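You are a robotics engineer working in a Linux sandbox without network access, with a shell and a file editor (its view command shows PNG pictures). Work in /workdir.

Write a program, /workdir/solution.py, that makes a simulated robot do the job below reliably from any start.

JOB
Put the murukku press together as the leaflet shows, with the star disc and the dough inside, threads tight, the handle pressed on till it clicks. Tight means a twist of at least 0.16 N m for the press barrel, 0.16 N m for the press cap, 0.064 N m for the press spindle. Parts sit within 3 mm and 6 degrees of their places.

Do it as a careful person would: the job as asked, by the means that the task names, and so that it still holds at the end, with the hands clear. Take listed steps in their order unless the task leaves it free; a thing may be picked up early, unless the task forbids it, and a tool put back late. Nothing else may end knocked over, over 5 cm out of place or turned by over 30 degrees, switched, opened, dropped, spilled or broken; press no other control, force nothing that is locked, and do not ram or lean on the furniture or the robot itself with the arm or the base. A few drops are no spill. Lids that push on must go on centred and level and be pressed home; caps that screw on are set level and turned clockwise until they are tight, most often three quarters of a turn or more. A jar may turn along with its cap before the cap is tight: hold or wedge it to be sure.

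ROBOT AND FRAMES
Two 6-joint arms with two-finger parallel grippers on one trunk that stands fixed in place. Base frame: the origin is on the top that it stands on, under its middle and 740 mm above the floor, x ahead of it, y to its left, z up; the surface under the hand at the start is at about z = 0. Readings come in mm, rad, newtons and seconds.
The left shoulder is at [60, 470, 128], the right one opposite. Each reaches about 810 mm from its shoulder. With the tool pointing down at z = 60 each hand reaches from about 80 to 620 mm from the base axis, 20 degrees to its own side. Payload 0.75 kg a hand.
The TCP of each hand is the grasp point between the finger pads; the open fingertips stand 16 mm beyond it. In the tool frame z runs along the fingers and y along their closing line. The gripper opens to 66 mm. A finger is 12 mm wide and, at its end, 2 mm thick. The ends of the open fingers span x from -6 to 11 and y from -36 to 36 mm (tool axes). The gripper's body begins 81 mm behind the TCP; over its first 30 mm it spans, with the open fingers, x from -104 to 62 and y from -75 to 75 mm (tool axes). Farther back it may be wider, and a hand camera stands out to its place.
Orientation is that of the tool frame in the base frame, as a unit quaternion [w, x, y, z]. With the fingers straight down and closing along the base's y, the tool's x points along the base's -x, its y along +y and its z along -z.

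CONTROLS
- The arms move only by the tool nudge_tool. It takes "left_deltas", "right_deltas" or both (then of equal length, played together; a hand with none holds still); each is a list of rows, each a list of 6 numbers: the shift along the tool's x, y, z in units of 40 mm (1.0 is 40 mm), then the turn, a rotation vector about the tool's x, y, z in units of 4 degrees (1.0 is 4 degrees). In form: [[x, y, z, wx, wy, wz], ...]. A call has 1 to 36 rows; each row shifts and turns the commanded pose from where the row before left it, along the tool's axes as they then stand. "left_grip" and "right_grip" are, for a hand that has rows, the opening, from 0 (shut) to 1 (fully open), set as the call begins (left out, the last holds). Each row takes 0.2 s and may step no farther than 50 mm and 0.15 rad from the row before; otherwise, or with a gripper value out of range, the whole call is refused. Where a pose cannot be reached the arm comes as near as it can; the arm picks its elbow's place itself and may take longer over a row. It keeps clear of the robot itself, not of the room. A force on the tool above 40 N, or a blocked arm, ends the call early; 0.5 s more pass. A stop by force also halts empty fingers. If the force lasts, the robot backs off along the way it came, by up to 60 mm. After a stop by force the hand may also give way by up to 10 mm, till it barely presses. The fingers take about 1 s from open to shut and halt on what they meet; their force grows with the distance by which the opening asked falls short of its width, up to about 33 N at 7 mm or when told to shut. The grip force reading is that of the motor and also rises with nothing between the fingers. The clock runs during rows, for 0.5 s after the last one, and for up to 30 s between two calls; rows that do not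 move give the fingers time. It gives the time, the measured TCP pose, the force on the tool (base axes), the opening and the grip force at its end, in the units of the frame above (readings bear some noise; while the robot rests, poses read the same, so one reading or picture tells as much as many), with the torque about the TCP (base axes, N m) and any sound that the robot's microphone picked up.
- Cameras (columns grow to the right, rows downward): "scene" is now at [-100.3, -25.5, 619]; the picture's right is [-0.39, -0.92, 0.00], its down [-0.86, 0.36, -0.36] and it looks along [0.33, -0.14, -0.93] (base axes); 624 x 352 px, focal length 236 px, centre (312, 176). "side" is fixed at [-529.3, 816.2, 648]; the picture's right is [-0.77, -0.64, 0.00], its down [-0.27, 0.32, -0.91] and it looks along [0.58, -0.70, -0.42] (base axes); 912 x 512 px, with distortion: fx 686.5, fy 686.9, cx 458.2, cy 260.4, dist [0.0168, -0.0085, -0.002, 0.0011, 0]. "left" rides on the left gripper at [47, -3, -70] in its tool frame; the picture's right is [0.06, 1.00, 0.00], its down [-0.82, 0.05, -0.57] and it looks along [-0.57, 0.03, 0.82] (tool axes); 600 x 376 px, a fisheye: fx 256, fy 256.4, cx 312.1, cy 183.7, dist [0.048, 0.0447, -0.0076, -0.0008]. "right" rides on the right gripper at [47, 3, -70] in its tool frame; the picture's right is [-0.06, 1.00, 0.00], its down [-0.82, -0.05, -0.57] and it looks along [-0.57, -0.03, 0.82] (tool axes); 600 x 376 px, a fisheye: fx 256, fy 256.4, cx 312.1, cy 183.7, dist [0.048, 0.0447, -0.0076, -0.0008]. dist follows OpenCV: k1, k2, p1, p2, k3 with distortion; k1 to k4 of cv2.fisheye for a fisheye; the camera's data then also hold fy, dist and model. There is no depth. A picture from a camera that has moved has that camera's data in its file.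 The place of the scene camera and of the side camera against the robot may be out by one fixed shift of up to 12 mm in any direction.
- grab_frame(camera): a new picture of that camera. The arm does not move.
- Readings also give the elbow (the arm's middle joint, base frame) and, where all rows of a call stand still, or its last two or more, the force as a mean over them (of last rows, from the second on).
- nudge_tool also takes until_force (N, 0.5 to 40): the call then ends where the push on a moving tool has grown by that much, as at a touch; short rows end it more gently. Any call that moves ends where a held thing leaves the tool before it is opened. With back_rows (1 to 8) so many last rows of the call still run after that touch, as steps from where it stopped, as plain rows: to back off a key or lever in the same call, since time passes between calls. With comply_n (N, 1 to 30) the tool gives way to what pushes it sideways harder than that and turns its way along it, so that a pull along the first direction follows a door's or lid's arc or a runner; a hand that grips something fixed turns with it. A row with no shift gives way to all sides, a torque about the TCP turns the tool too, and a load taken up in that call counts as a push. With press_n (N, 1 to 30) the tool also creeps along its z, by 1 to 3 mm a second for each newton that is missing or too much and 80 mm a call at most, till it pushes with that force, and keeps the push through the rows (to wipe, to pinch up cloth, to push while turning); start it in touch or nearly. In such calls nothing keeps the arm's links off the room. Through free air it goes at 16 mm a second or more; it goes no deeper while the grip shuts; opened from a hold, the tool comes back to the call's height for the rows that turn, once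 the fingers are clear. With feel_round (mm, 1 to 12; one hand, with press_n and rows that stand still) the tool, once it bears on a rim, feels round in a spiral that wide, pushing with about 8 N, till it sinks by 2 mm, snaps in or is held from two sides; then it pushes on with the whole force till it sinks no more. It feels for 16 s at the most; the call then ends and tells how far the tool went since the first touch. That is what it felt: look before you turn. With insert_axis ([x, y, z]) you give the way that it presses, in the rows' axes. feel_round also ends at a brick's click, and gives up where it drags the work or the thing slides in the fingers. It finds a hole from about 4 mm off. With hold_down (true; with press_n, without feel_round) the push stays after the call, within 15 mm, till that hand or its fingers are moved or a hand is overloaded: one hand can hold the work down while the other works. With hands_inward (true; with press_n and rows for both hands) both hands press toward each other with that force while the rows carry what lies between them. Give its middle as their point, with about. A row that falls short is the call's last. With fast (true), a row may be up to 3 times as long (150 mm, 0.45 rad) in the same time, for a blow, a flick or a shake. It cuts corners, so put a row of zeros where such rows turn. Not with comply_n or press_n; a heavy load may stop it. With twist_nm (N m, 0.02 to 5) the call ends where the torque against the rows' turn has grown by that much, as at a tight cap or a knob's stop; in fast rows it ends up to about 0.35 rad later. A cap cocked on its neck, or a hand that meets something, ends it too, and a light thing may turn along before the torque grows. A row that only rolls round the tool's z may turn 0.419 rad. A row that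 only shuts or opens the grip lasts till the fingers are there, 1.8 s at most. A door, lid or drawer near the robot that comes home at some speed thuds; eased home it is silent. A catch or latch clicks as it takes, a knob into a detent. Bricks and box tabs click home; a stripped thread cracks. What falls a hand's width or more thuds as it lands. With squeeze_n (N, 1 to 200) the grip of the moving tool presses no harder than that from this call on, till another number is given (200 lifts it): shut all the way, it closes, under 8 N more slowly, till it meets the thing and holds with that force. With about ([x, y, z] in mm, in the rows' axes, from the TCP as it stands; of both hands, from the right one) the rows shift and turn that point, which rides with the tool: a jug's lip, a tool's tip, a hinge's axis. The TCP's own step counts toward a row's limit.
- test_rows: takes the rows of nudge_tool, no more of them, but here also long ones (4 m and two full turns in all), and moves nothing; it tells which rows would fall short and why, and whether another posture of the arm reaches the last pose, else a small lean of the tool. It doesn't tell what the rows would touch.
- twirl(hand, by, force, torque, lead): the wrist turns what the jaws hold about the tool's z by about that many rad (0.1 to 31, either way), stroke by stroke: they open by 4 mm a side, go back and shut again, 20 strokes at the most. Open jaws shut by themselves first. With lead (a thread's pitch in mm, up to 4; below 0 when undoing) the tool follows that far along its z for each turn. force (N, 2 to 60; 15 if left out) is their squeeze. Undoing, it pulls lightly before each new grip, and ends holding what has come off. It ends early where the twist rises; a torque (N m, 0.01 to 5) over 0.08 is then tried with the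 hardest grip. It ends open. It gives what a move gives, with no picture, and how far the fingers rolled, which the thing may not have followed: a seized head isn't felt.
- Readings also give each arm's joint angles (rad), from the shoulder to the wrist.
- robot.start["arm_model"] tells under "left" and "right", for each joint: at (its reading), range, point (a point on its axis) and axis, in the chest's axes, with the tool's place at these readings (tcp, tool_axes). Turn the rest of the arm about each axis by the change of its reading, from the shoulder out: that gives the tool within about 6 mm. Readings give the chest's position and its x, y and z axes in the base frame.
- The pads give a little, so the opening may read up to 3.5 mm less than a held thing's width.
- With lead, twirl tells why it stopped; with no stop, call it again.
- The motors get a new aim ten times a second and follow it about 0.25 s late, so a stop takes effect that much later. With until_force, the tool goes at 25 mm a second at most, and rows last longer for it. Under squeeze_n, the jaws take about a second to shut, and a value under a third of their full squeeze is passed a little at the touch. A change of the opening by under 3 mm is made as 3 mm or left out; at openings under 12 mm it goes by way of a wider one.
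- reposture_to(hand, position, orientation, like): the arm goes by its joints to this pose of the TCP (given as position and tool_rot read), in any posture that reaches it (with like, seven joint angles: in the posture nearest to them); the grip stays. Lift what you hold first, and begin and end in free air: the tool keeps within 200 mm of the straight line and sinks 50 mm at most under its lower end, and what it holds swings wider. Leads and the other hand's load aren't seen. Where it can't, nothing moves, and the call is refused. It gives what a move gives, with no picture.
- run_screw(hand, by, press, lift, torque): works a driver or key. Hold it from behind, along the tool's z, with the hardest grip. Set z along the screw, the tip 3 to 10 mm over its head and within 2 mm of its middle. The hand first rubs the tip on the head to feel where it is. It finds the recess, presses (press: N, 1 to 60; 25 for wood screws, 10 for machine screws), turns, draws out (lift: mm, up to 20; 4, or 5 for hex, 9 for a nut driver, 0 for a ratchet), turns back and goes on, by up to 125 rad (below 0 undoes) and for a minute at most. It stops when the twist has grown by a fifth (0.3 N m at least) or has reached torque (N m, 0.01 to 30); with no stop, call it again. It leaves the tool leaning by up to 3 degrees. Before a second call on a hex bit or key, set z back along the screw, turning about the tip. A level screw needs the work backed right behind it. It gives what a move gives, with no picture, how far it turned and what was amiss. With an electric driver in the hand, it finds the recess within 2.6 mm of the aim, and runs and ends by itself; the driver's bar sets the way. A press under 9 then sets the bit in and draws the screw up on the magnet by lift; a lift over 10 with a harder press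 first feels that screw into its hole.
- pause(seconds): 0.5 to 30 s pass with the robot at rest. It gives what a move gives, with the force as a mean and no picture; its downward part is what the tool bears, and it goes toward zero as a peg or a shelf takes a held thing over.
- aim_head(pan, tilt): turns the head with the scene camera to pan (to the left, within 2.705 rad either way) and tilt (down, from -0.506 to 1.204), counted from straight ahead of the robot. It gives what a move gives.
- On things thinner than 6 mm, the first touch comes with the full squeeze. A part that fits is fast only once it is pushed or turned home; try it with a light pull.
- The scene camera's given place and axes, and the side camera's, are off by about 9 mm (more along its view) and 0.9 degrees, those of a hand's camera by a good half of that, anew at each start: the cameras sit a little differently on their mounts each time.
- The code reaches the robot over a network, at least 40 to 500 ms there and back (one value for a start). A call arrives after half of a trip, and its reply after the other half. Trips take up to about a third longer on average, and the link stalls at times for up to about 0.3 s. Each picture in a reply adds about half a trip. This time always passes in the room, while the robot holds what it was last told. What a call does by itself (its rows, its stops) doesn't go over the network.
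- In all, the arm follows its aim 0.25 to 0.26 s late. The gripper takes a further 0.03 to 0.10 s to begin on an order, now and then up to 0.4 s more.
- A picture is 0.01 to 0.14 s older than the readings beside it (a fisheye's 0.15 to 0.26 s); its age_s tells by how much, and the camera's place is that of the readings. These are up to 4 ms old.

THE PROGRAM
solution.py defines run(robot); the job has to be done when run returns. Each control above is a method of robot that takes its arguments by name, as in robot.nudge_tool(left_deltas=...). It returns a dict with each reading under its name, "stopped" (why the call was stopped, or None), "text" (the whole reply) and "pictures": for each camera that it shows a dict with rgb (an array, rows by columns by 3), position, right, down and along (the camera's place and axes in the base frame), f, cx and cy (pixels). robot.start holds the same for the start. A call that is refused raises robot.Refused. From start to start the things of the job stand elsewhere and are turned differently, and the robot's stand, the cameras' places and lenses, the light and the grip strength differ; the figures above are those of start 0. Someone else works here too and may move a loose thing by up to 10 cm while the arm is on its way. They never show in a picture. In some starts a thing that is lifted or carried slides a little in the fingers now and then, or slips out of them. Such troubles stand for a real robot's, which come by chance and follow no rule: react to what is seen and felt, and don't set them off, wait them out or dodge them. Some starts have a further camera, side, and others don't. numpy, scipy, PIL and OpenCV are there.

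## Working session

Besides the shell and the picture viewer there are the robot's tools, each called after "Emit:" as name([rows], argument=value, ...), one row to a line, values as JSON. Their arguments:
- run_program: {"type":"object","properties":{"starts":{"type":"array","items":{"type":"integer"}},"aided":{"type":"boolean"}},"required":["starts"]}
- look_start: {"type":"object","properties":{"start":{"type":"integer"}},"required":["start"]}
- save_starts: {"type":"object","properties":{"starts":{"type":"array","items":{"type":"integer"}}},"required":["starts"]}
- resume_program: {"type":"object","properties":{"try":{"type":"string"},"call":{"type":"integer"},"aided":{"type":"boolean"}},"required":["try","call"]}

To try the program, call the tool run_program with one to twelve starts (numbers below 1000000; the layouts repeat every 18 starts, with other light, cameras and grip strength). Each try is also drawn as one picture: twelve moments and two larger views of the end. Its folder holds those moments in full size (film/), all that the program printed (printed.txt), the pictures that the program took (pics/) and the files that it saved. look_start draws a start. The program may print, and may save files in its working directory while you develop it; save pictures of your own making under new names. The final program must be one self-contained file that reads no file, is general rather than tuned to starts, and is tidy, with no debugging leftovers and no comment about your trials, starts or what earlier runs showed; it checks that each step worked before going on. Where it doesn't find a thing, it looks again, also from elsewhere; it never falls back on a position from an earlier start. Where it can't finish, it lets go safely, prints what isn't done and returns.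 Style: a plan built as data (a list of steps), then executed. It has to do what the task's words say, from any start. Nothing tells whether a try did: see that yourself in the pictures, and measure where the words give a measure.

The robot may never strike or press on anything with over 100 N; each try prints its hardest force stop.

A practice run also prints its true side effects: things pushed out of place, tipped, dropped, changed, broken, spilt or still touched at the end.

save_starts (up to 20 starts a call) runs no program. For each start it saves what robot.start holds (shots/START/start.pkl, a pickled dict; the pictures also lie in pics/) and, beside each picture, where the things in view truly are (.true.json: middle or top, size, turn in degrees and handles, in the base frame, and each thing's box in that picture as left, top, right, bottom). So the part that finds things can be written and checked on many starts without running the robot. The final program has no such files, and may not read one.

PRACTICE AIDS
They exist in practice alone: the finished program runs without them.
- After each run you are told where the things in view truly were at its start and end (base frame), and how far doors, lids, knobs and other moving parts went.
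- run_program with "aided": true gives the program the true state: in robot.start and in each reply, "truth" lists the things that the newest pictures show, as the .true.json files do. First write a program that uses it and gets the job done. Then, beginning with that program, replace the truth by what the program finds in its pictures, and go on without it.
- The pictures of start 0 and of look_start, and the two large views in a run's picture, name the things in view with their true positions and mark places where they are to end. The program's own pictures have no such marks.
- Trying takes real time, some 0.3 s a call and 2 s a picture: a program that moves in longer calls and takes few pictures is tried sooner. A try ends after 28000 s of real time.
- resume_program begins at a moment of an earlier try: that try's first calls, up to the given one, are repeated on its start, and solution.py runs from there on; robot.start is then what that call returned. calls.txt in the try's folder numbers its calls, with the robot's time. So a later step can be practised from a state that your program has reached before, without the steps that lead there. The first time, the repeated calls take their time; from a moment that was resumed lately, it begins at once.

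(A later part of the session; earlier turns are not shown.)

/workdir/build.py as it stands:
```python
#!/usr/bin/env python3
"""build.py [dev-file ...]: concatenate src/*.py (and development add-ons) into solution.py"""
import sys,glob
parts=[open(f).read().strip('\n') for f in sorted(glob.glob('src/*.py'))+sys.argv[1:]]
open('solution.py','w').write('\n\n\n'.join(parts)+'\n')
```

```bash
cd /workdir && cat src/60_arm.py; cat dev/hook.py
```

```text
# ---------------------------------------------------------------------------------------------
# Motion
# ---------------------------------------------------------------------------------------------

def row(a, b):
    """The nudge_tool row from one commanded pose to the next."""
    step = a.step_to(b)
    return [float(v) for v in np.r_[step[:3] @ a.R / 40, step[3:] @ a.R / (4 * DEG)]]


def eased(length, pace):
    """Shares of a way, row by row, that begin and end gently."""
    count = int(np.ceil(length / pace * np.pi / 2)) + 1
    return (1 - np.cos(np.pi * np.arange(1, count + 1) / count)) / 2


class Arm:
    """Moves one hand to true poses.

    A joint rests off its command by gravity and friction. That lag, after turning up and after
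    turning down, is added to the command; what remains is corrected from the readings.
    """

    LAG = np.array([[-5.5, 3, 4, -2, -1.5, -3.5], [5.5, 0, 17, 2, 1.5, 3.5]]) / 1000
    LAG_PER_METRE = np.outer([10, 55], np.eye(6)[1]) / 1000
    STIFFNESS = np.array([43, 265, 227, 10, 37, 10]) * 1000
    LARGE = np.arange(6) < 3

    def __init__(self, robot, world, side):
        self.robot, self.world, self.side = robot, world, side
        self.hand = world.hands[side]
        self.links = self.hand.links
        self.clockwise = self.links.clockwise
        self.reply = robot.start
        self.choice, self.shunned = None, []     # the pose chosen last, and those that led to trouble
        self.lose_step()

    def lag(self, angles):
        points = self.links.forward(angles)[1]
        return self.LAG + self.LAG_PER_METRE * norm((points[4] - points[1])[:2]) / 1000

    def lose_step(self):
        """The command has been set to the measured pose; the next free moves show it more exactly."""
        self.command = self.links.read - np.clip(0, *self.lag(self.links.read))

    def take_in(self, reply):
        self.reply = reply
        self.world.heard += reply["text"].partition("heard:")[2]
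        for hand in self.world.hands.values():
            hand.take_readings(reply)

    def send(self, commands, **options):
        """Play joint commands as rows; tells why they were stopped, if so."""
        poses = [self.links.forward(command)[0] for command in [self.command, *commands]]
        rows, stopped = [row(a, b) for a, b in zip(poses, poses[1:])], None
        while rows and not stopped:
            self.take_in(self.robot.nudge_tool(**{self.side + "_deltas": rows[:36]}, **options))
            rows, stopped = rows[36:], self.reply["stopped"]
            self.command = commands[len(commands) - len(rows) - 1]
            if stopped:
                self.lose_step()
            elif "out of reach" in self.reply["text"]:
                self.regain_step()
                raise Failed(f"the {self.side} arm fell short")
        if "left the tool" in (stopped or ""):
            self.hand.held_width = np.inf
        if self.hand.lost_hold:
            raise Failed(f"the {self.hand.held.name} slipped out of the {self.side} hand")
        return stopped

    def regain_step(self):
        """Command the arm to where it is."""
        position, orientation, angles = (self.reply[f"{self.side}_{key}"] for key in ("position", "tool_rot", "joint angles"))
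        self.command = self.links.read
        with contextlib.suppress(self.robot.Refused):
            self.take_in(self.robot.reposture_to(hand=self.side, position=position, orientation=orientation, like=angles))

    def angles_for(self, pose, near=None):
        """The joint readings at which the tool truly has this pose, or None."""
        links = self.links
        near = links.read if near is None else near
        angles = links.inverse((pose @ self.hand.own.inv()).shifted(-links.shift), near + links.offsets)
        if angles is None:
            return None
        angles = angles - links.offsets
        inside = (angles > links.limits[:, 0] + 0.05) & (angles < links.limits[:, 1] - 0.05)
        plain = angles[2] > 0.28 and abs(angles[3]) < 2.5 and angles[4] > 0.2
        return angles if inside.all() and plain else None

    def posture_for(self, pose):
        """As angles_for, but whatever the posture is now."""
        guess = self.links.guess(pose.shifted(-self.links.shift))
        return None if guess is None else self.angles_for(pose, guess - self.links.offsets)

    def posture_over(self, point, roll=0.0):
        """Joint readings for the fingers straight down at a point, with a given roll of the wrist."""
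        dx, dy = (point - self.links.points[0])[:2]
        angles = self.posture_for(hand_at(point, np.arctan2(dy, dx)))
        return None if angles is None else np.r_[angles[:5], roll]

    def pose_at(self, angles):
        return self.links.forward(angles + self.links.offsets)[0].shifted(self.links.shift) @ self.hand.own

    def drive(self, path, free=True):
        """Go through a list of joint readings. Unless free, something may hold the tool back."""
        links, commands = self.links, [self.command]
        start = turned_at = links.read
        way = np.zeros(6)
        for angles in path:
            turning = abs(angles - turned_at) > 0.0008
            way[turning] = np.sign(angles - turned_at)[turning]
            turned_at = np.where(turning, angles, turned_at)
            up, down = self.lag(angles)
            commands.append(np.where(way > 0, angles - up, np.where(way < 0, angles - down, commands[-1])))
        if free:
            # Left at the verge of sliding, the large joints would creep on.
            commands += [commands[-1]] * 2 + [np.where(self.LARGE, angles - (up + down) / 2, commands[-1])]
        stopped = self.send(commands[1:])
        if stopped or (free and norm(np.array(self.reply[self.side + "_force"])) > 12):
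            raise Failed(f"the {self.side} hand met something")
        if free:
            miss = links.read - path[-1]
            trust = np.where((abs(links.read - start) > 0.03) | (abs(miss) > 0.012), 0.85, 0.6)
            self.command = self.command + miss * trust * (way != 0)

    def press(self, force, rows=3):
        """Bear down where the tool is, with no push to any side."""
        angles = self.links.read
        (up, down), J = self.lag(angles), self.links.rates(angles)[1]
        wrench = np.r_[self.reply[self.side + "_force"], 1000 * np.array(self.reply[self.side + "_torque"])]
        goal = angles - (up + down) / 2
        goal[1:3] = (self.command + wrench @ J / self.STIFFNESS)[1:3]
        goal[1] += (force > 0 and wrench[2] < 2) * (down - up)[1] / 2
        goal -= force * J[2] / self.STIFFNESS
        rows = max(rows, int(norm(goal - self.command) / 0.03))
        self.send([*np.linspace(self.command, goal, rows + 1)[1:], goal, goal])

    def turn(self, angle, pace, sink=0.0, **options):
        """Roll the tool clockwise and lower it by sink on the way."""
        change = np.zeros(6)
        change[1], change[5] = -sink / self.links.rates(self.links.read)[1][2, 1], self.clockwise * angle
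        count = int(np.ceil(abs(angle) / pace))
        return self.send(np.linspace(self.command, self.command + change, count + 1)[1:], **options)

    def slide(self, goal, pace=12, free=True):
        """Go straight to a pose."""
        start = self.hand.pose
        step, path = start.step_to(goal), [self.links.read]
        for share in eased(max(norm(step[:3]), norm(step[3:]) * pace / 0.11), pace):
            path.append(self.angles_for(start.moved(step * share), path[-1]))
            if path[-1] is None:
                raise Failed(f"the {self.side} arm cannot reach {goal.p.round()}")
        self.drive(path[1:], free)

    def settle(self, goal, within=1.0, tip=(0, 0, 0), height=1.5):
        """Bring the tool, or a point that rides with it, to a pose closely. Gives the miss."""
        for attempt in range(9):
            pose = self.hand.pose
            step, lever = pose.step_to(goal), pose.R @ tip
            miss = step[:3] + np.cross(step[3:], lever)
            slack = 1 + attempt / 4
            coarse = (abs(miss[2]) > height * slack or norm(miss[:2]) > 3.5 * slack
                      or norm(step[3:5]) > 1.2 * DEG * slack or abs(miss[:2] @ pose.R[:2, 2]) > within * slack)
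            turned = abs(step[5]) > 1.2 * DEG
            if attempt == 8 or not (coarse or turned or norm(miss[:2]) > within):
                return miss
            # The large joints stick, so the wrist takes over what is too fine for them.
            J = self.links.rates(self.links.read + self.links.offsets)[1]
            J[:3] += np.cross(J[3:].T, lever).T
            weights = np.array([1, 1, 0.7, 40, 40, 20])
            J, wanted = J * weights[:, None], np.r_[miss, step[3:]] * weights
            turn = np.linalg.solve(J.T @ J + np.eye(6), J.T @ wanted)
            used = abs(turn) > np.array([3, 3, 3, 0, 0, 12]) / 1000
            used &= coarse | ~self.LARGE
            turn[:] = 0
            turn[used] = np.linalg.solve(J[:, used].T @ J[:, used] + np.eye(used.sum()), J[:, used].T @ wanted)
            self.drive([self.links.read + turn * share for share in eased(norm(miss), 6)])

    def reach(self, goal, within=1.0, pace=12, **tolerances):
        self.slide(goal, pace)
        return self.settle(goal, within, **tolerances)

    def grip(self, width, squeeze=200):
        self.send([self.command], **{self.side + "_grip": min(width / 66, 1.0), "squeeze_n": squeeze})
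        self.send([self.command] * 2)
        return self.hand.width

    def gaps(self, angles, obstacles, width=None):
        """Distances of hand, forearm and load from the table and from each obstacle."""
        hand, pose = self.hand, self.pose_at(angles)
        points = pose @ hand_shape(round(hand.width if width is None else width)).surface
        joints = self.links.forward(angles + self.links.offsets)[1] + self.links.shift
        forearm = np.linspace(joints[2], joints[4], 10)[:, None] + 35 * np.vstack([np.eye(3), -np.eye(3)])
        points = np.vstack([points, *forearm])
        if hand.held:
            points = np.vstack([points, pose @ hand.held.own @ hand.held.shape.surface])
        return np.array([points[:, 2].min()] + [shape.gap(at.local(points)) for shape, at in obstacles])

    def strain(self, angles, roll=None):
        """A cost for a posture with the wrist wrung, nearly straight, or far from a given roll."""
        rolled = angles[5]
        return (3 * abs(angles[3]) + 40 * max(0.5 - angles[4], angles[4] - 2.0, 0) + 200 * max(abs(rolled) - 2.92, 0)
                + (2 * abs(rolled) + abs(rolled - self.links.read[5]) if roll is None else 3 * abs(rolled - roll)))

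    def choose(self, options, but=(), width=lambda key: None, roll=None, penalty=lambda key: 0):
        """Of some options, each a list of tool poses, the key of that with most room and least strain."""
        obstacles, best, chosen = self.world.obstacles(self.hand, but), np.inf, None
        for key in sorted(options, key=penalty):
            if penalty(key) > best:
                break
            postures = [self.posture_for(pose) for pose in options[key]]
            if all(angles is not None for angles in postures):
                gaps = np.min([self.gaps(angles, obstacles, width(key)) for angles in postures], axis=0)
                steps = [options[key][0].step_to(pose) for pose in self.shunned]
                cost = (penalty(key) + self.strain(postures[0], roll) + (np.maximum(25 - gaps, 0) ** 2).sum() / 12
                        + 20 * sum(norm(step[:3]) < 8 and norm(step[3:]) < 20 * DEG for step in steps))
                if gaps[0] > -2 and gaps[1:].min() > 0.5 and cost < best:
                    best, chosen = cost, key
        if chosen is None:
            raise Failed(f"no room for the {self.side} hand")
        self.choice = options[chosen][0]
        return chosen

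    def shun_choice(self):
        if self.choice:
            self.shunned.append(self.choice)
        self.choice = None

    def has_room(self, pose, room):
        angles = self.posture_for(pose)
        return angles is not None and self.gaps(angles, self.world.obstacles(self.hand)).min() > room

    def between(self, a, b):
        """Joint readings row by row from a to b."""
        poses = [self.links.forward(a + (b - a) * share)[0] for share in np.linspace(0, 1, 5)]
        steps = np.array([p.step_to(q) for p, q in zip(poses, poses[1:])])
        length = 4 * max(norm(steps[:, :3]).max() / 32, norm(steps[:, 3:]).max() / 0.125)
        return [a + (b - a) * share for share in eased(length, 1)]

    def travel(self, goal, margin=15):
        """Go to a pose, or to joint readings, by the shortest route that keeps clear of everything."""
        goal = self.posture_for(goal) if isinstance(goal, Pose) else goal
        if goal is None:
            raise Failed(f"the {self.side} arm does not reach so far")
        obstacles, start = self.world.obstacles(self.hand), self.links.read

        nodes = {("start", 0): start, ("goal", 0): goal}
        for (end, _), angles in list(nodes.items()):
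            pose = self.pose_at(angles)
            nodes |= {(end, rise): self.angles_for(pose.raised(rise), angles) for rise in (25, 55, 90, 130, 180)}
            if pose.tilt < 160 * DEG:
                nodes |= {(end, -back): self.angles_for(drawn_back(pose, back), angles) for back in (50, 110)}
        for x, y, z in itertools.product((-40, 130, 220), (130, 250), (170, 260)):
            nodes["via", x, y, z] = self.posture_over(np.array([x, SIDE[self.side] * y, z]), (start[5] + goal[5]) / 2)
        places = {key: self.pose_at(angles).p for key, angles in nodes.items() if angles is not None}
        ups, downs, vias = ([key for key in places if key[0] == kind] for kind in ("start", "goal", "via"))
        routes = [list(dict.fromkeys([("start", 0), up, *via, down, ("goal", 0)]))
                  for up in ups for down in downs for via in [()] + [(v,) for v in vias]]
        routes.sort(key=lambda route: sum(norm(places[a] - places[b]) + 30 for a, b in zip(route, route[1:])))
        ends = {key: self.gaps(nodes[key], obstacles).min() for key in (("start", 0), ("goal", 0))}

        @functools.lru_cache(maxsize=None)
        def lack(a, b):
            """How much a leg comes nearer than it should; close to a tight end less is asked."""
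            worst = 0.0
            for angles in self.between(nodes[a], nodes[b])[::-1]:
                place = self.pose_at(angles).p
                asked = min([margin] + [gap - 2 + 0.2 * norm(place - places[key]) for key, gap in ends.items()])
                worst = max(worst, asked - self.gaps(angles, obstacles).min())
                if worst > 0.6 * margin:
                    break
            return worst

        for allowed in (0, 0.3 * margin, 0.6 * margin):
            for route in routes:
                legs = list(zip(route, route[1:]))
                if all(lack(a, b) <= allowed for a, b in legs):
                    return self.drive([angles for a, b in legs for angles in self.between(nodes[a], nodes[b])])
        raise Failed(f"no clear way for the {self.side} hand to {places['goal', 0].round()}")
import io as _io, os as _os, pickle as _pk, time as _time, traceback as _tb, builtins as _bi
_TN={'press foot ring':'ring','star disc':'disc','roll of dough':'dough','press piston':'piston','press barrel':'barrel','press cap':'cap','press spindle':'spindle','press handle':'handle','steel saucer':'saucer','spindle holder':'spindle holder','disc holder':'disc holder'}
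np.set_printoptions(precision=1,suppress=True,linewidth=200)
class _P(_pk.Pickler):
    def persistent_id(s,o):
        if isinstance(o,type) and globals().get(o.__name__) is o: return ('c',o.__name__)
        if isinstance(o,Squashed): return ('q',float(o.scale[1]))
        if isinstance(o,Toppled): return ('t',next((k,toppled(k).index(o)) for k in LANDINGS if o.solids is SHAPES[k].solids))
        if isinstance(o,Shape): return ('s',next((k for k,v in SHAPES.items() if v is o),None))
        if isinstance(o,Sight): return ('s',None)
        if isinstance(o,Recorder): return ('r',0)
class _U(_pk.Unpickler):
    def persistent_load(s,i): return globals()[i[1]] if i[0]=='c' else SHAPES.get(i[1]) if i[0]=='s' else Squashed(SHAPES['dough'],i[1]) if i[0]=='q' else (toppled(i[1])[0] if isinstance(i[1],str) else toppled(i[1][0])[i[1][1]]) if i[0]=='t' else s.robot
def dump(o,f):
    with open(f,'wb') as h: _P(h).dump(o)
def load(f,robot=None):
    u=_U(open(f,'rb')); u.robot=robot; return u.load()
class Recorder:
    def __init__(s,robot): s.real=robot; s.start=robot.start; s.Refused=robot.Refused; s.n=0; s.t=0; s.truth={}; s.log=open('calls.log','w'); s.note(robot.start); s.calls=[]
    def note(s,r):
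        T=r.get('truth') or []
        for t in (T['things'] if isinstance(T,dict) else T):
            if t['name'] in _TN: s.truth[_TN[t['name']]]=(s.n,t)
    def __getattr__(s,name):
        def f(**k):
            try: r=getattr(s.real,name)(**k)
            except s.Refused as e: s.log.write(f'REFUSED {name} {e}\n'); raise
            s.n+=1; s.note(r); a={kk:(len(v) if 'deltas' in kk else np.round(v,2).tolist() if isinstance(v,(list,float)) else v) for kk,v in k.items()}
            h=k.get('hand') or ('left' if 'left_deltas' in k else 'right'); s.t=r.get('time_s') or s.t
            keep={kk:v for kk,v in r.items() if kk not in('pictures','text','truth')}; s.calls.append((s.n,name,k,keep))
            known=('time_s','chest','head pan','left_','right_','left joints','right joints')
            extra=' | '.join(l for l in r['text'].split('\n') if l and not l.startswith(known)) if name!='grab_frame' else ''
            if name!='grab_frame':
                s.log.write(f"{s.n} {name[:5]} {str(a).replace('_deltas','').replace(chr(39),'')} t={r.get('time_s')} "+' '.join(f"{kk[0]}={r.get(h+'_'+kk)}".replace(', ',',') for kk in ('position','force','torque','width','gripper_force') if h+'_'+kk in r)+f" {extra}\n"); s.log.flush()
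            return r
        return f
REC=None
_SIGHTS={}; _MATCH={}
_ee=Sight.edge_evidence
def _ee2(self,reach): _SIGHTS[self.thing.name]=self; return _ee(self,reach)
Sight.edge_evidence=_ee2
_se=Sight.search
def _se2(self,c):
    r=_se(self,c); _MATCH.setdefault(self.thing.name,[]).append((r[1],self.coverage)); return r
Sight.search=_se2
def _short(n): return n[:4]+'H'*('holder' in n)
_update=World.update
def _logged_update(self,picture,sought=()):
    if REC is None: return _update(self,picture,sought)
    _os.makedirs('looks',exist_ok=True); name=f'looks/{REC.n:03d}_{picture.camera}'
    maps,picture.maps=picture.maps,{}
    t,c=picture.tones,picture.colour; picture.tones=picture.colour=None
    dump((self,picture,[t.name for t in sought]),name+'.pkl'); picture.maps,picture.tones,picture.colour=maps,t,c
    _SIGHTS.clear(); _MATCH.clear(); was={t:t.own for t in self.known()}
    cam=self.camera(picture); before=cam.pose; found=_update(self,picture,sought); d=before.step_to(cam.pose)
    im=cv2.resize((255*(picture.rgb[...,::-1]/255.)**.8).astype(np.uint8),None,fx=2,fy=2,interpolation=cv2.INTER_CUBIC)
    o=[]
    for t in found:
        s=_SIGHTS[t.name]
        for u in picture.project((cam.pose.inv()@t.pose)@s.X): cv2.circle(im,tuple(int(v) for v in np.round(u*2+.5)),1,(0,255,0),-1)
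        n,T=REC.truth.get(t.name,(-1,None)); e=''
        if n==REC.n and 'holder' not in t.name and t.name!='saucer': e='['+','.join(f'{v:.1f}' for v in t.pose@(T['size'][2]/2*EZ)-T['centre'])+']'
        mv=was[t].step_to(t.own); big=norm(mv[:3])>4 or norm(mv[3:])>3*DEG
        o.append(f"{_short(t.name)}:{s.fitting:.2f}{e}"+(f"MOVED{mv[:3].round().astype(int).tolist()}{(mv[3:]/DEG).round().astype(int).tolist()}".replace(' ','') if big else ''))
    cv2.imwrite(name+'.jpg',im)
    miss=[f"{_short(n)}(m{m[-1][0]:.2f},c{m[-1][1]:.1f}{',f%.2f'%_SIGHTS[n].fitting if n in _SIGHTS else ''}){'!'*self[n].missed}" for n,m in _MATCH.items() if n in self.things and self[n] not in found]
    REC.log.write(f"   LOOK {name[6:]} d={norm(d[:3]):.1f}/{norm(d[3:])/DEG:.1f} {' '.join(o)}{' MISS '+' '.join(miss) if miss else ''}\n"); REC.log.flush()
    return found
World.update=_logged_update
def note(*a):
    REC.log.write(f'>>> @{REC.n} '+' '.join(map(str,a))+'\n'); REC.log.flush()
def say(*a):
    _bi.print(f'@{REC.n}',*[x if 'Traceback' in str(x) or 'File' in str(x) else str(x)[:90] for x in a]); note(*a)
print=say
def ty(*names): return ' '.join(f"{n[:4]}@{REC.truth[n][0]} {[int(v) for v in REC.truth[n][1]['centre'][:2]]} yaw{REC.truth[n][1]['yaw']:.0f} z{REC.truth[n][1]['foot_top_z'][0]:.0f} t{REC.truth[n][1]['tilt']}" for n in names if n in REC.truth)
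def _traced(name):
    f=getattr(Job,name)
    def g(self,*a,**k):
        r=f(self,*a,**k); W=self.world
        t=next((W[x] if isinstance(x,str) else x for x in a if isinstance(x,(str,Thing))),None)
        e=f"{t.name} est{self.in_press(t).p} t{t.pose.tilt/DEG:.1f} y{self.in_press(t).yaw/DEG:.0f} turned={self.turned.get(t,0):.2f}" if t else ''
        note(name,e,'|',ty(*dict.fromkeys([t.name if t else 'ring','ring']))); return r
    setattr(Job,name,g)
for _n in ('make_room','pick_up','examine','fetch','bring','inspect','set_on','grip_in_press','stroke','tighten','press_home','take_off'):
    _traced(_n)
_so=Job.star_offset
def _so2(self,p):
    r=_so(self,p); note('star',round(r,2)); return r
Job.star_offset=_so2
_carry_out=carry_out
def carry_out(job,title,*a):
    pics,job.pictures=job.pictures,{}; dump((job,[s[0] for s in PLAN].index(title)),f'state_{REC.n}.pkl'); job.pictures=pics; note('STEP',title,f't={REC.t} cpu={_time.process_time():.0f}')
    return _carry_out(job,title,*a)
_run=run
RESUME=None
def run(robot):
    global REC
    REC=robot=Recorder(robot)
    try:
        if RESUME:
            job,first=load(RESUME,robot); REC.n=int(RESUME.split('_')[-1][:-4])
            for step in PLAN[first:]:
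                if not carry_out(job,*step): job.give_up(); say('GAVE UP'); break
        else: _run(robot)
        note('END',f't={REC.t} cpu={_time.process_time():.0f}')
    except Exception:
        say(_tb.format_exc()[-700:])
    finally:
        _pk.dump(REC.calls,open('calls.pkl','wb'))
```

```bash
cd /workdir && cp -r src src_v5 && ./build.py dev/hook.py && python -c "import solution" && wc -l solution.py
```

```text
2526 solution.py
```

Emit:
run_program(starts=[19,20,24,27,29,31,33,18], aided=true)

```text
start 19: the program ran to its end; ended at 937 s after 452 calls; force stops 0; side effects: none; picture: runs/030_start19/film.png
truly, at the start (base frame, mm): press foot ring middle [113.0, -11.0, 12.0], turned -106.0 degrees; star disc middle [30.0, 237.0, 28.0], turned -95.0 degrees; roll of dough middle [325.0, 174.0, 40.0], turned -81.0 degrees; press piston middle [40.0, -187.0, 16.0], turned -79.0 degrees; press barrel middle [223.0, 17.0, 53.0], turned -96.0 degrees; press cap middle [67.0, -269.0, 13.0], turned -88.0 degrees; press spindle middle [159.0, -195.0, 63.0], turned -78.0 degrees; press handle middle [183.0, -308.0, 28.0], turned -78.0 degrees; murukku press leaflet middle [416.0, -160.0, 133.0], turned -96.0 degrees; steel saucer middle [325.0, 174.0, 6.0], turned -81.0 degrees; spindle holder middle [174.0, -268.0, 19.0], turned -78.0 degrees; ribbon disc middle [23.0, 154.0, 28.0], turned -95.0 degrees; disc holder middle [30.0, 237.0, 13.0], turned -95.0 degrees; fine-hole disc middle [37.0, 319.0, 28.0], turned -95.0 degrees
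truly, at the end (base frame, mm): press foot ring middle [112.0, -15.0, 12.0], turned -129.0 degrees; star disc middle [112.0, -15.0, 6.0], turned 18.0 degrees; roll of dough middle [114.0, -16.0, 42.0], turned -144.0 degrees; press piston middle [111.0, -15.0, 93.0], turned -107.0 degrees; press barrel middle [112.0, -15.0, 60.0], turned -127.0 degrees; press cap middle [112.0, -15.0, 115.0], turned 67.0 degrees; press spindle middle [112.0, -15.0, 160.0], turned 82.0 degrees; press handle middle [112.0, -15.0, 214.0], turned -129.0 degrees; spindle holder middle [174.0, -269.0, 19.0], turned -78.0 degrees; fine-hole disc middle [37.0, 319.0, 28.0], turned -95.0 degrees; disc holder middle [30.0, 237.0, 13.0], turned -95.0 degrees; ribbon disc middle [23.0, 154.0, 28.0], turned -95.0 degrees; steel saucer middle [325.0, 174.0, 6.0], turned -81.0 degrees; murukku press leaflet middle [416.0, -160.0, 133.0], turned -96.0 degrees
@452 The press is assembled.

start 20: the program ran to its end; ended at 1073 s after 474 calls; force stops 0; side effects: none; picture: runs/030_start20/film.png
truly, at the start (base frame, mm): press foot ring middle [133.0, -65.0, 12.0], turned -95.0 degrees; star disc middle [-16.0, 236.0, 28.0], turned -84.0 degrees; roll of dough middle [285.0, 164.0, 40.0], turned -80.0 degrees; press piston middle [-72.0, -80.0, 16.0], turned -114.0 degrees; press barrel middle [84.0, 66.0, 53.0], turned -84.0 degrees; press cap middle [63.0, -304.0, 13.0], turned -97.0 degrees; press spindle middle [206.0, -186.0, 63.0], turned -98.0 degrees; press handle middle [189.0, -300.0, 28.0], turned -98.0 degrees; murukku press leaflet middle [406.0, -158.0, 133.0], turned -82.0 degrees; steel saucer middle [285.0, 164.0, 6.0], turned -80.0 degrees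; spindle holder middle [195.0, -260.0, 19.0], turned -98.0 degrees; ribbon disc middle [-7.0, 154.0, 28.0], turned -84.0 degrees; disc holder middle [-16.0, 236.0, 13.0], turned -84.0 degrees
truly, at the end (base frame, mm): press foot ring middle [121.0, -30.0, 12.0], turned -121.0 degrees; star disc middle [122.0, -29.0, 6.0], turned -83.0 degrees; roll of dough middle [121.0, -30.0, 42.0], turned -159.0 degrees; press piston middle [121.0, -30.0, 93.0], turned 81.0 degrees; press barrel middle [121.0, -30.0, 60.0], turned -90.0 degrees; press cap middle [121.0, -30.0, 115.0], turned 41.0 degrees; press spindle middle [121.0, -30.0, 160.0], turned 73.0 degrees; press handle middle [121.0, -30.0, 214.0], turned -122.0 degrees; spindle holder middle [194.0, -262.0, 19.0], turned -98.0 degrees; fine-hole disc middle [-24.0, 319.0, 28.0], turned -84.0 degrees; disc holder middle [-16.0, 236.0, 13.0], turned -84.0 degrees; ribbon disc middle [-7.0, 154.0, 28.0], turned -84.0 degrees; steel saucer middle [285.0, 164.0, 6.0], turned -80.0 degrees; murukku press leaflet middle [406.0, -158.0, 133.0], turned -82.0 degrees
@474 The press is assembled.

start 24: the program ran to its end; ended at 1111 s after 479 calls; force stops 0; side effects: none; picture: runs/030_start24/film.png
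truly, at the start (base frame, mm): press foot ring middle [104.0, 12.0, 12.0], turned -81.0 degrees; star disc middle [20.0, 223.0, 28.0], turned -85.0 degrees; roll of dough middle [177.0, 268.0, 40.0], turned -89.0 degrees; press piston middle [67.0, -160.0, 16.0], turned -66.0 degrees; press barrel middle [131.0, 130.0, 53.0], turned -103.0 degrees; press cap middle [-29.0, -282.0, 13.0], turned -60.0 degrees; press spindle middle [203.0, -135.0, 63.0], turned -88.0 degrees; press handle middle [207.0, -250.0, 28.0], turned -88.0 degrees; murukku press leaflet middle [366.0, 98.0, 133.0], turned -91.0 degrees; spindle holder middle [205.0, -210.0, 19.0], turned -88.0 degrees; steel saucer middle [177.0, 268.0, 6.0], turned -89.0 degrees; ribbon disc middle [27.0, 141.0, 28.0], turned -85.0 degrees; disc holder middle [20.0, 223.0, 13.0], turned -85.0 degrees; fine-hole disc middle [14.0, 306.0, 28.0], turned -85.0 degrees
truly, at the end (base frame, mm): press foot ring middle [99.0, 4.0, 12.0], turned -107.0 degrees; star disc middle [98.0, 4.0, 6.0], turned 38.0 degrees; roll of dough middle [99.0, 4.0, 42.0], turned -135.0 degrees; press piston middle [100.0, 4.0, 93.0], turned -29.0 degrees; press barrel middle [99.0, 4.0, 60.0], turned -117.0 degrees; press cap middle [99.0, 4.0, 115.0], turned 53.0 degrees; press spindle middle [99.0, 4.0, 160.0], turned 73.0 degrees; press handle middle [99.0, 4.0, 214.0], turned -106.0 degrees; steel saucer middle [177.0, 268.0, 6.0], turned -89.0 degrees; spindle holder middle [204.0, -212.0, 19.0], turned -88.0 degrees; fine-hole disc middle [14.0, 306.0, 28.0], turned -85.0 degrees; disc holder middle [20.0, 223.0, 13.0], turned -85.0 degrees; murukku press leaflet middle [366.0, 98.0, 133.0], turned -91.0 degrees; ribbon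 disc middle [27.0, 141.0, 28.0], turned -85.0 degrees
@79 set the barrel into the ring: the barrel did not go in
@204 put the piston onto the dough: the piston is not where it was
@479 The press is assembled.

start 27: the program ran to its end; ended at 1069 s after 500 calls; force stops 0; side effects: none; picture: runs/030_start27/film.png
truly, at the start (base frame, mm): press foot ring middle [176.0, -45.0, 12.0], turned -98.0 degrees; star disc middle [68.0, 202.0, 28.0], turned -91.0 degrees; roll of dough middle [203.0, 308.0, 40.0], turned -87.0 degrees; press piston middle [-10.0, -218.0, 16.0], turned -92.0 degrees; press barrel middle [213.0, 99.0, 53.0], turned -108.0 degrees; press cap middle [39.0, -300.0, 13.0], turned -60.0 degrees; press spindle middle [211.0, -174.0, 63.0], turned -100.0 degrees; press handle middle [190.0, -287.0, 28.0], turned -100.0 degrees; murukku press leaflet middle [445.0, 36.0, 133.0], turned -79.0 degrees; spindle holder middle [198.0, -247.0, 19.0], turned -100.0 degrees; steel saucer middle [203.0, 308.0, 6.0], turned -87.0 degrees; ribbon disc middle [67.0, 119.0, 28.0], turned -91.0 degrees; disc holder middle [68.0, 202.0, 13.0], turned -91.0 degrees; fine-hole disc middle [69.0, 285.0, 28.0], turned -91.0 degrees
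truly, at the end (base frame, mm): press foot ring middle [147.0, -37.0, 12.0], turned -130.0 degrees; star disc middle [146.0, -37.0, 6.0], turned -104.0 degrees; roll of dough middle [147.0, -37.0, 42.0], turned -109.0 degrees; press piston middle [147.0, -38.0, 93.0], turned -143.0 degrees; press barrel middle [147.0, -37.0, 60.0], turned -148.0 degrees; press cap middle [147.0, -37.0, 115.0], turned 74.0 degrees; press spindle middle [147.0, -37.0, 160.0], turned 69.0 degrees; press handle middle [147.0, -37.0, 214.0], turned -130.0 degrees; steel saucer middle [203.0, 308.0, 6.0], turned -87.0 degrees; spindle holder middle [197.0, -250.0, 19.0], turned -100.0 degrees; fine-hole disc middle [69.0, 285.0, 28.0], turned -91.0 degrees; disc holder middle [68.0, 202.0, 13.0], turned -91.0 degrees; ribbon disc middle [67.0, 119.0, 28.0], turned -91.0 degrees; murukku press leaflet middle [445.0, 36.0, 133.0], turned -79.0 degrees
@446 set the handle onto the spindle: the handle did not go in
@463 set the handle onto the spindle: the handle did not go in
@500 The press is assembled.

start 29: the program ran to its end; ended at 1124 s after 478 calls; force stops 0; side effects: none; picture: runs/030_start29/film.png
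truly, at the start (base frame, mm): press foot ring middle [158.0, -60.0, 12.0], turned -87.0 degrees; star disc middle [30.0, 230.0, 28.0], turned -91.0 degrees; roll of dough middle [281.0, 225.0, 40.0], turned -61.0 degrees; press piston middle [16.0, -155.0, 16.0], turned -115.0 degrees; press barrel middle [209.0, 74.0, 53.0], turned -66.0 degrees; press cap middle [-8.0, -297.0, 13.0], turned -78.0 degrees; press spindle middle [206.0, -201.0, 63.0], turned -103.0 degrees; press handle middle [179.0, -313.0, 28.0], turned -103.0 degrees; murukku press leaflet middle [427.0, -145.0, 133.0], turned -87.0 degrees; steel saucer middle [281.0, 225.0, 6.0], turned -61.0 degrees; spindle holder middle [189.0, -274.0, 19.0], turned -103.0 degrees; ribbon disc middle [29.0, 147.0, 28.0], turned -91.0 degrees; disc holder middle [30.0, 230.0, 13.0], turned -91.0 degrees; fine-hole disc middle [32.0, 313.0, 28.0], turned -91.0 degrees
truly, at the end (base frame, mm): press foot ring middle [152.0, -28.0, 12.0], turned 71.0 degrees; star disc middle [152.0, -28.0, 6.0], turned -81.0 degrees; roll of dough middle [149.0, -26.0, 42.0], turned -124.0 degrees; press piston middle [152.0, -28.0, 93.0], turned -136.0 degrees; press barrel middle [152.0, -28.0, 60.0], turned -82.0 degrees; press cap middle [152.0, -28.0, 115.0], turned 57.0 degrees; press spindle middle [152.0, -28.0, 160.0], turned 75.0 degrees; press handle middle [152.0, -28.0, 214.0], turned -110.0 degrees; spindle holder middle [187.0, -276.0, 19.0], turned -104.0 degrees; steel saucer middle [281.0, 225.0, 6.0], turned -61.0 degrees; fine-hole disc middle [32.0, 313.0, 28.0], turned -91.0 degrees; disc holder middle [30.0, 230.0, 13.0], turned -91.0 degrees; ribbon disc middle [29.0, 147.0, 28.0], turned -91.0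 degrees; murukku press leaflet middle [427.0, -145.0, 133.0], turned -87.0 degrees
@225 put the piston onto the dough: the piston is not where it was
@478 The press is assembled.

start 31: the program ran to its end; ended at 1043 s after 493 calls; force stops 0; side effects: none; picture: runs/030_start31/film.png
truly, at the start (base frame, mm): press foot ring middle [169.0, 73.0, 12.0], turned -102.0 degrees; star disc middle [-21.0, 226.0, 28.0], turned -84.0 degrees; roll of dough middle [246.0, 301.0, 40.0], turned -103.0 degrees; press piston middle [-24.0, -90.0, 16.0], turned -110.0 degrees; press barrel middle [105.0, 241.0, 53.0], turned -105.0 degrees; press cap middle [-21.0, -201.0, 13.0], turned -77.0 degrees; press spindle middle [189.0, -138.0, 63.0], turned -89.0 degrees; press handle middle [191.0, -253.0, 28.0], turned -89.0 degrees; steel saucer middle [246.0, 301.0, 6.0], turned -103.0 degrees; spindle holder middle [190.0, -213.0, 19.0], turned -89.0 degrees; murukku press leaflet middle [411.0, -70.0, 133.0], turned -100.0 degrees; fine-hole disc middle [-29.0, 309.0, 28.0], turned -84.0 degrees
truly, at the end (base frame, mm): press foot ring middle [123.0, -2.0, 12.0], turned -122.0 degrees; star disc middle [124.0, -1.0, 6.0], turned -76.0 degrees; roll of dough middle [121.0, -1.0, 42.0], turned -141.0 degrees; press piston middle [124.0, -2.0, 93.0], turned -163.0 degrees; press barrel middle [123.0, -2.0, 60.0], turned -119.0 degrees; press cap middle [123.0, -2.0, 115.0], turned 13.0 degrees; press spindle middle [123.0, -2.0, 160.0], turned 56.0 degrees; press handle middle [123.0, -2.0, 214.0], turned -123.0 degrees; steel saucer middle [246.0, 301.0, 6.0], turned -103.0 degrees; spindle holder middle [190.0, -213.0, 19.0],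 turned -89.0 degrees; fine-hole disc middle [-29.0, 309.0, 28.0], turned -84.0 degrees; disc holder middle [-21.0, 226.0, 13.0], turned -84.0 degrees; ribbon disc middle [-13.0, 144.0, 28.0], turned -84.0 degrees; murukku press leaflet middle [411.0, -70.0, 133.0], turned -100.0 degrees
@258 set the cap onto the barrel: the cap is not where it was
@493 The press is assembled.

start 33: the program ran to its end; ended at 1002 s after 477 calls; force stops 0; side effects: none; picture: runs/030_start33/film.png
truly, at the start (base frame, mm): press foot ring middle [127.0, 33.0, 12.0], turned -99.0 degrees; star disc middle [-8.0, 238.0, 28.0], turned -80.0 degrees; roll of dough middle [225.0, 325.0, 40.0], turned -71.0 degrees; press piston middle [-32.0, -91.0, 16.0], turned -109.0 degrees; press barrel middle [224.0, 168.0, 53.0], turned -78.0 degrees; press cap middle [116.0, -144.0, 13.0], turned -94.0 degrees; press spindle middle [244.0, -10.0, 63.0], turned -83.0 degrees; press handle middle [257.0, -124.0, 28.0], turned -83.0 degrees; steel saucer middle [225.0, 325.0, 6.0], turned -71.0 degrees; murukku press leaflet middle [435.0, 108.0, 133.0], turned -88.0 degrees
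truly, at the end (base frame, mm): press foot ring middle [112.0, 1.0, 12.0], turned -129.0 degrees; star disc middle [112.0, 0.0, 6.0], turned -52.0 degrees; roll of dough middle [114.0, -1.0, 42.0], turned -110.0 degrees; press piston middle [113.0, 1.0, 93.0], turned 20.0 degrees; press barrel middle [112.0, 1.0, 60.0], turned -122.0 degrees; press cap middle [112.0, 1.0, 115.0], turned 77.0 degrees; press spindle middle [112.0, 1.0, 160.0], turned 39.0 degrees; press handle middle [112.0, 1.0, 213.0], turned 51.0 degrees; steel saucer middle [225.0, 325.0, 6.0], turned -71.0 degrees; fine-hole disc middle [-21.0, 320.0, 28.0], turned -81.0 degrees; ribbon disc middle [6.0, 156.0, 28.0], turned -81.0 degrees; disc holder middle [-8.0, 238.0, 13.0], turned -81.0 degrees; spindle holder middle [253.0, -84.0, 19.0], turned -83.0 degrees; murukku press leaflet middle [435.0, 108.0, 133.0], turned -88.0 degrees
@477 The press is assembled.

start 18: the program ran to its end; ended at 1103 s after 450 calls; force stops 0; side effects: none; picture: runs/030_start18/film.png
truly, at the start (base frame, mm): press foot ring middle [119.0, -76.0, 12.0], turned -119.0 degrees; star disc middle [66.0, 207.0, 28.0], turned -91.0 degrees; roll of dough middle [239.0, 274.0, 40.0], turned -86.0 degrees; press piston middle [68.0, -217.0, 16.0], turned -105.0 degrees; press barrel middle [179.0, 141.0, 53.0], turned -104.0 degrees; press cap middle [5.0, -296.0, 13.0], turned -81.0 degrees; press spindle middle [261.0, -247.0, 63.0], turned -103.0 degrees; press handle middle [235.0, -359.0, 28.0], turned -103.0 degrees; murukku press leaflet middle [423.0, 53.0, 133.0], turned -90.0 degrees; steel saucer middle [239.0, 274.0, 6.0], turned -86.0 degrees; spindle holder middle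 [244.0, -320.0, 19.0], turned -103.0 degrees; ribbon disc middle [65.0, 124.0, 28.0], turned -91.0 degrees; disc holder middle [66.0, 207.0, 13.0], turned -91.0 degrees; fine-hole disc middle [68.0, 290.0, 28.0], turned -91.0 degrees
truly, at the end (base frame, mm): press foot ring middle [106.0, -24.0, 12.0], turned -136.0 degrees; star disc middle [106.0, -25.0, 6.0], turned -93.0 degrees; roll of dough middle [106.0, -21.0, 42.0], turned -178.0 degrees; press piston middle [106.0, -23.0, 93.0], turned -140.0 degrees; press barrel middle [106.0, -24.0, 60.0], turned -151.0 degrees; press cap middle [106.0, -24.0, 115.0], turned 34.0 degrees; press spindle middle [106.0, -24.0, 160.0], turned 80.0 degrees; press handle middle [106.0, -24.0, 213.0], turned -136.0 degrees; fine-hole disc middle [68.0, 290.0, 28.0], turned -91.0 degrees; steel saucer middle [239.0, 274.0, 6.0], turned -86.0 degrees; disc holder middle [66.0, 207.0, 13.0], turned -91.0 degrees; spindle holder middle [243.0, -321.0, 19.0], turned -103.0 degrees; ribbon disc middle [65.0, 124.0, 28.0], turned -91.0 degrees; murukku press leaflet middle [423.0, 53.0, 133.0], turned -90.0 degrees
@450 The press is assembled.
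```

View /workdir/runs/030_start31/film.png

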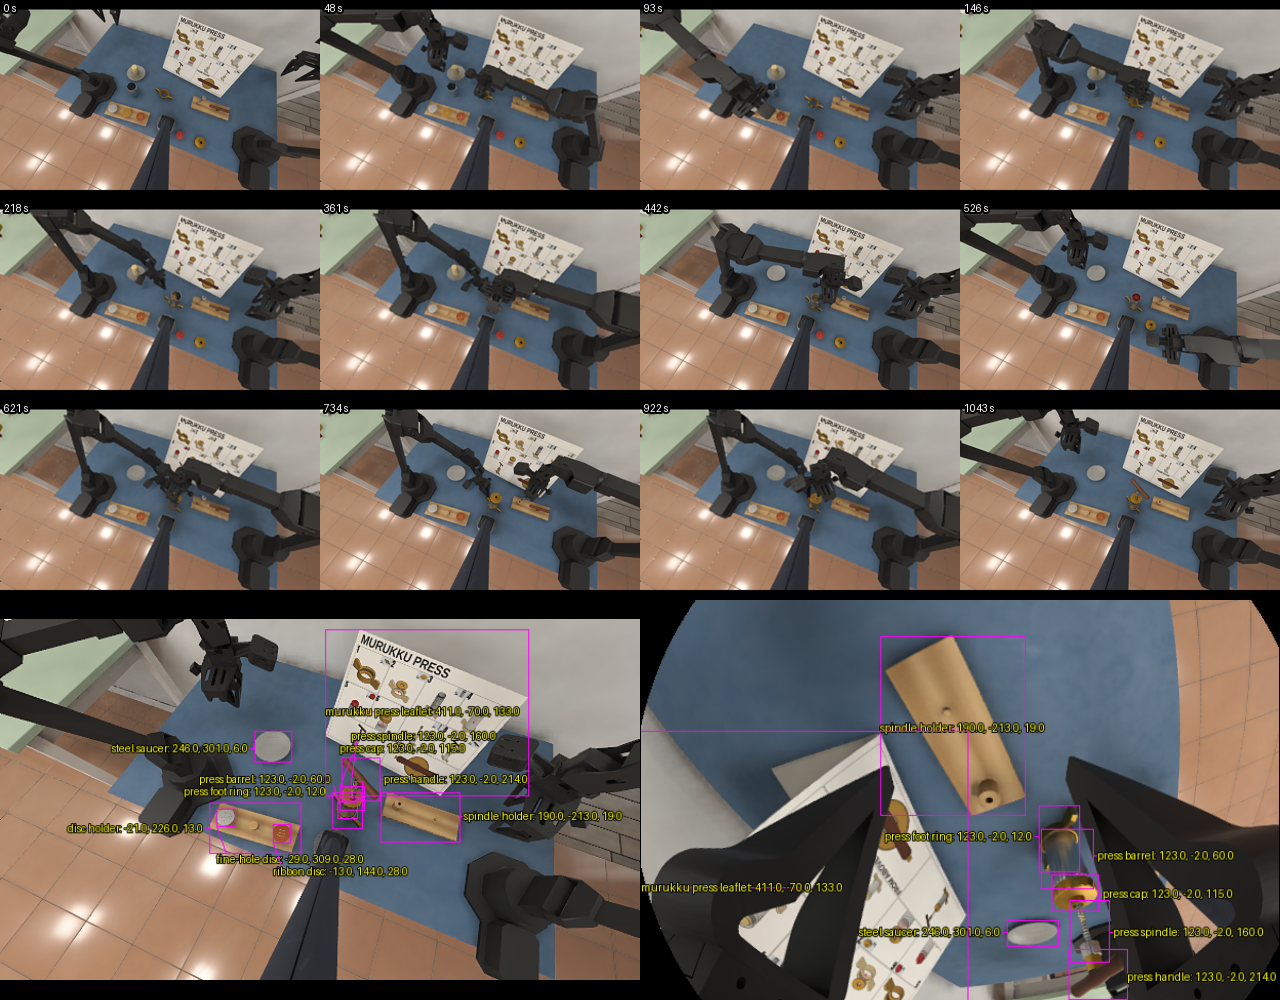

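```bash
cd /workdir && for s in 19 20 24 27 29 31 33 18; do echo == $s; grep -E '>>> .*(inspect|bring) dough|END' runs/030_start$s/calls.log | cut -c1-220; done; cat dev/show.sh
```

```text
== 19
>>> @165 bring dough est[  0.7   0.7 115.2] t0.1 y-154 turned=0.00 | doug@165 [113, -13] yaw-126 z114 t0 ring@165 [114, -14] yaw-116 z0 t0
>>> @174 inspect dough est[-0.3 -2.2  6.8] t0.6 y-153 turned=0.00 | doug@174 [117, -16] yaw-129 z7 t0 ring@174 [114, -15] yaw-115 z0 t0
>>> @452 END t=936.8 cpu=70
== 20
>>> @198 bring dough est[ -0.1  -0.6 115.2] t0.2 y178 turned=0.00 | doug@198 [132, -34] yaw-139 z115 t0 ring@198 [132, -35] yaw-103 z0 t0
>>> @207 inspect dough est[-0.5  0.3  5.7] t0.3 y178 turned=0.00 | doug@207 [132, -35] yaw-140 z7 t0 ring@207 [132, -35] yaw-103 z0 t0
>>> @474 END t=1072.5 cpu=78
== 24
>>> @187 bring dough est[  0.8   0.3 116.3] t0.3 y6 turned=0.00 | doug@187 [99, 7] yaw-119 z116 t1 ring@187 [100, 7] yaw-95 z0 t0
>>> @196 inspect dough est[-0.8 -0.3  6.1] t0.5 y6 turned=0.00 | doug@196 [99, 7] yaw-123 z7 t0 ring@196 [100, 7] yaw-94 z0 t0
>>> @479 END t=1110.9 cpu=77
== 27
>>> @199 bring dough est[ -0.   -0.9 113.5] t0.2 y-117 turned=0.00 | doug@199 [154, -39] yaw-87 z113 t0 ring@199 [154, -39] yaw-108 z0 t0
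>>> @208 inspect dough est[1.9 0.7 7.3] t1.2 y-117 turned=0.00 | doug@208 [154, -39] yaw-87 z7 t0 ring@208 [154, -39] yaw-108 z0 t0
>>> @500 END t=1068.5 cpu=79
== 29
>>> @208 bring dough est[  0.1  -0.6 114.3] t0.0 y179 turned=0.00 | doug@208 [154, -28] yaw-121 z115 t0 ring@208 [153, -28] yaw76 z0 t0
>>> @217 inspect dough est[3.2 0.6 5.9] t3.0 y178 turned=0.00 | doug@217 [151, -26] yaw-119 z7 t0 ring@217 [153, -28] yaw76 z0 t0
>>> @478 END t=1123.9 cpu=77
== 31
>>> @204 bring dough est[ -0.3   0.9 115.7] t0.4 y-141 turned=0.00 | doug@204 [129, -2] yaw-132 z115 t0 ring@204 [130, -2] yaw-114 z0 t0
>>> @213 inspect dough est[-1.1  3.7  6.7] t1.0 y-141 turned=0.00 | doug@213 [128, -2] yaw-132 z7 t0 ring@213 [130, -2] yaw-114 z0 t0
>>> @493 END t=1043.4 cpu=83
== 33
>>> @198 bring dough est[ -0.1   0.5 115.3] t0.1 y-134 turned=0.00 | doug@198 [115, 3] yaw-116 z115 t0 ring@198 [116, 3] yaw-121 z0 t0
>>> @207 inspect dough est[-0.5 -2.5  6.9] t0.6 y-135 turned=0.00 | doug@207 [118, 1] yaw-102 z7 t0 ring@207 [116, 3] yaw-121 z0 t0
>>> @477 END t=1002.2 cpu=73
== 18
>>> @201 bring dough est[  0.6  -0.2 113.8] t0.1 y176 turned=0.00 | doug@201 [114, -36] yaw-161 z113 t0 ring@201 [114, -37] yaw-117 z0 t0
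>>> @210 inspect dough est[ 2.7 -1.6  6.5] t3.6 y176 turned=0.00 | doug@210 [113, -34] yaw-159 z7 t0 ring@210 [114, -37] yaw-117 z0 t0
>>> @450 END t=1102.5 cpu=74
#!/bin/bash
# show.sh run from to [width]
awk -v a=$2 -v b=$3 '{n=-1; if($1 ~ /^[0-9]+$/) n=$1+0; else if($1=="LOOK"){split($2,x,"_"); n=x[1]+0} else if($1==">>>") n=substr($2,2)+0; if(n>=a&&n<=b) print}' $(ls -d /workdir/runs/$1* | head -1)/calls.log | sed -E 's/ (discH|spinH|sauc):[0-9.]+//g; s/ t=\[[^]]*\]//; s/nudge //; s/squeeze_n/sq/; s/^   LOOK /  L/' | cut -c1-${4:-230}
```

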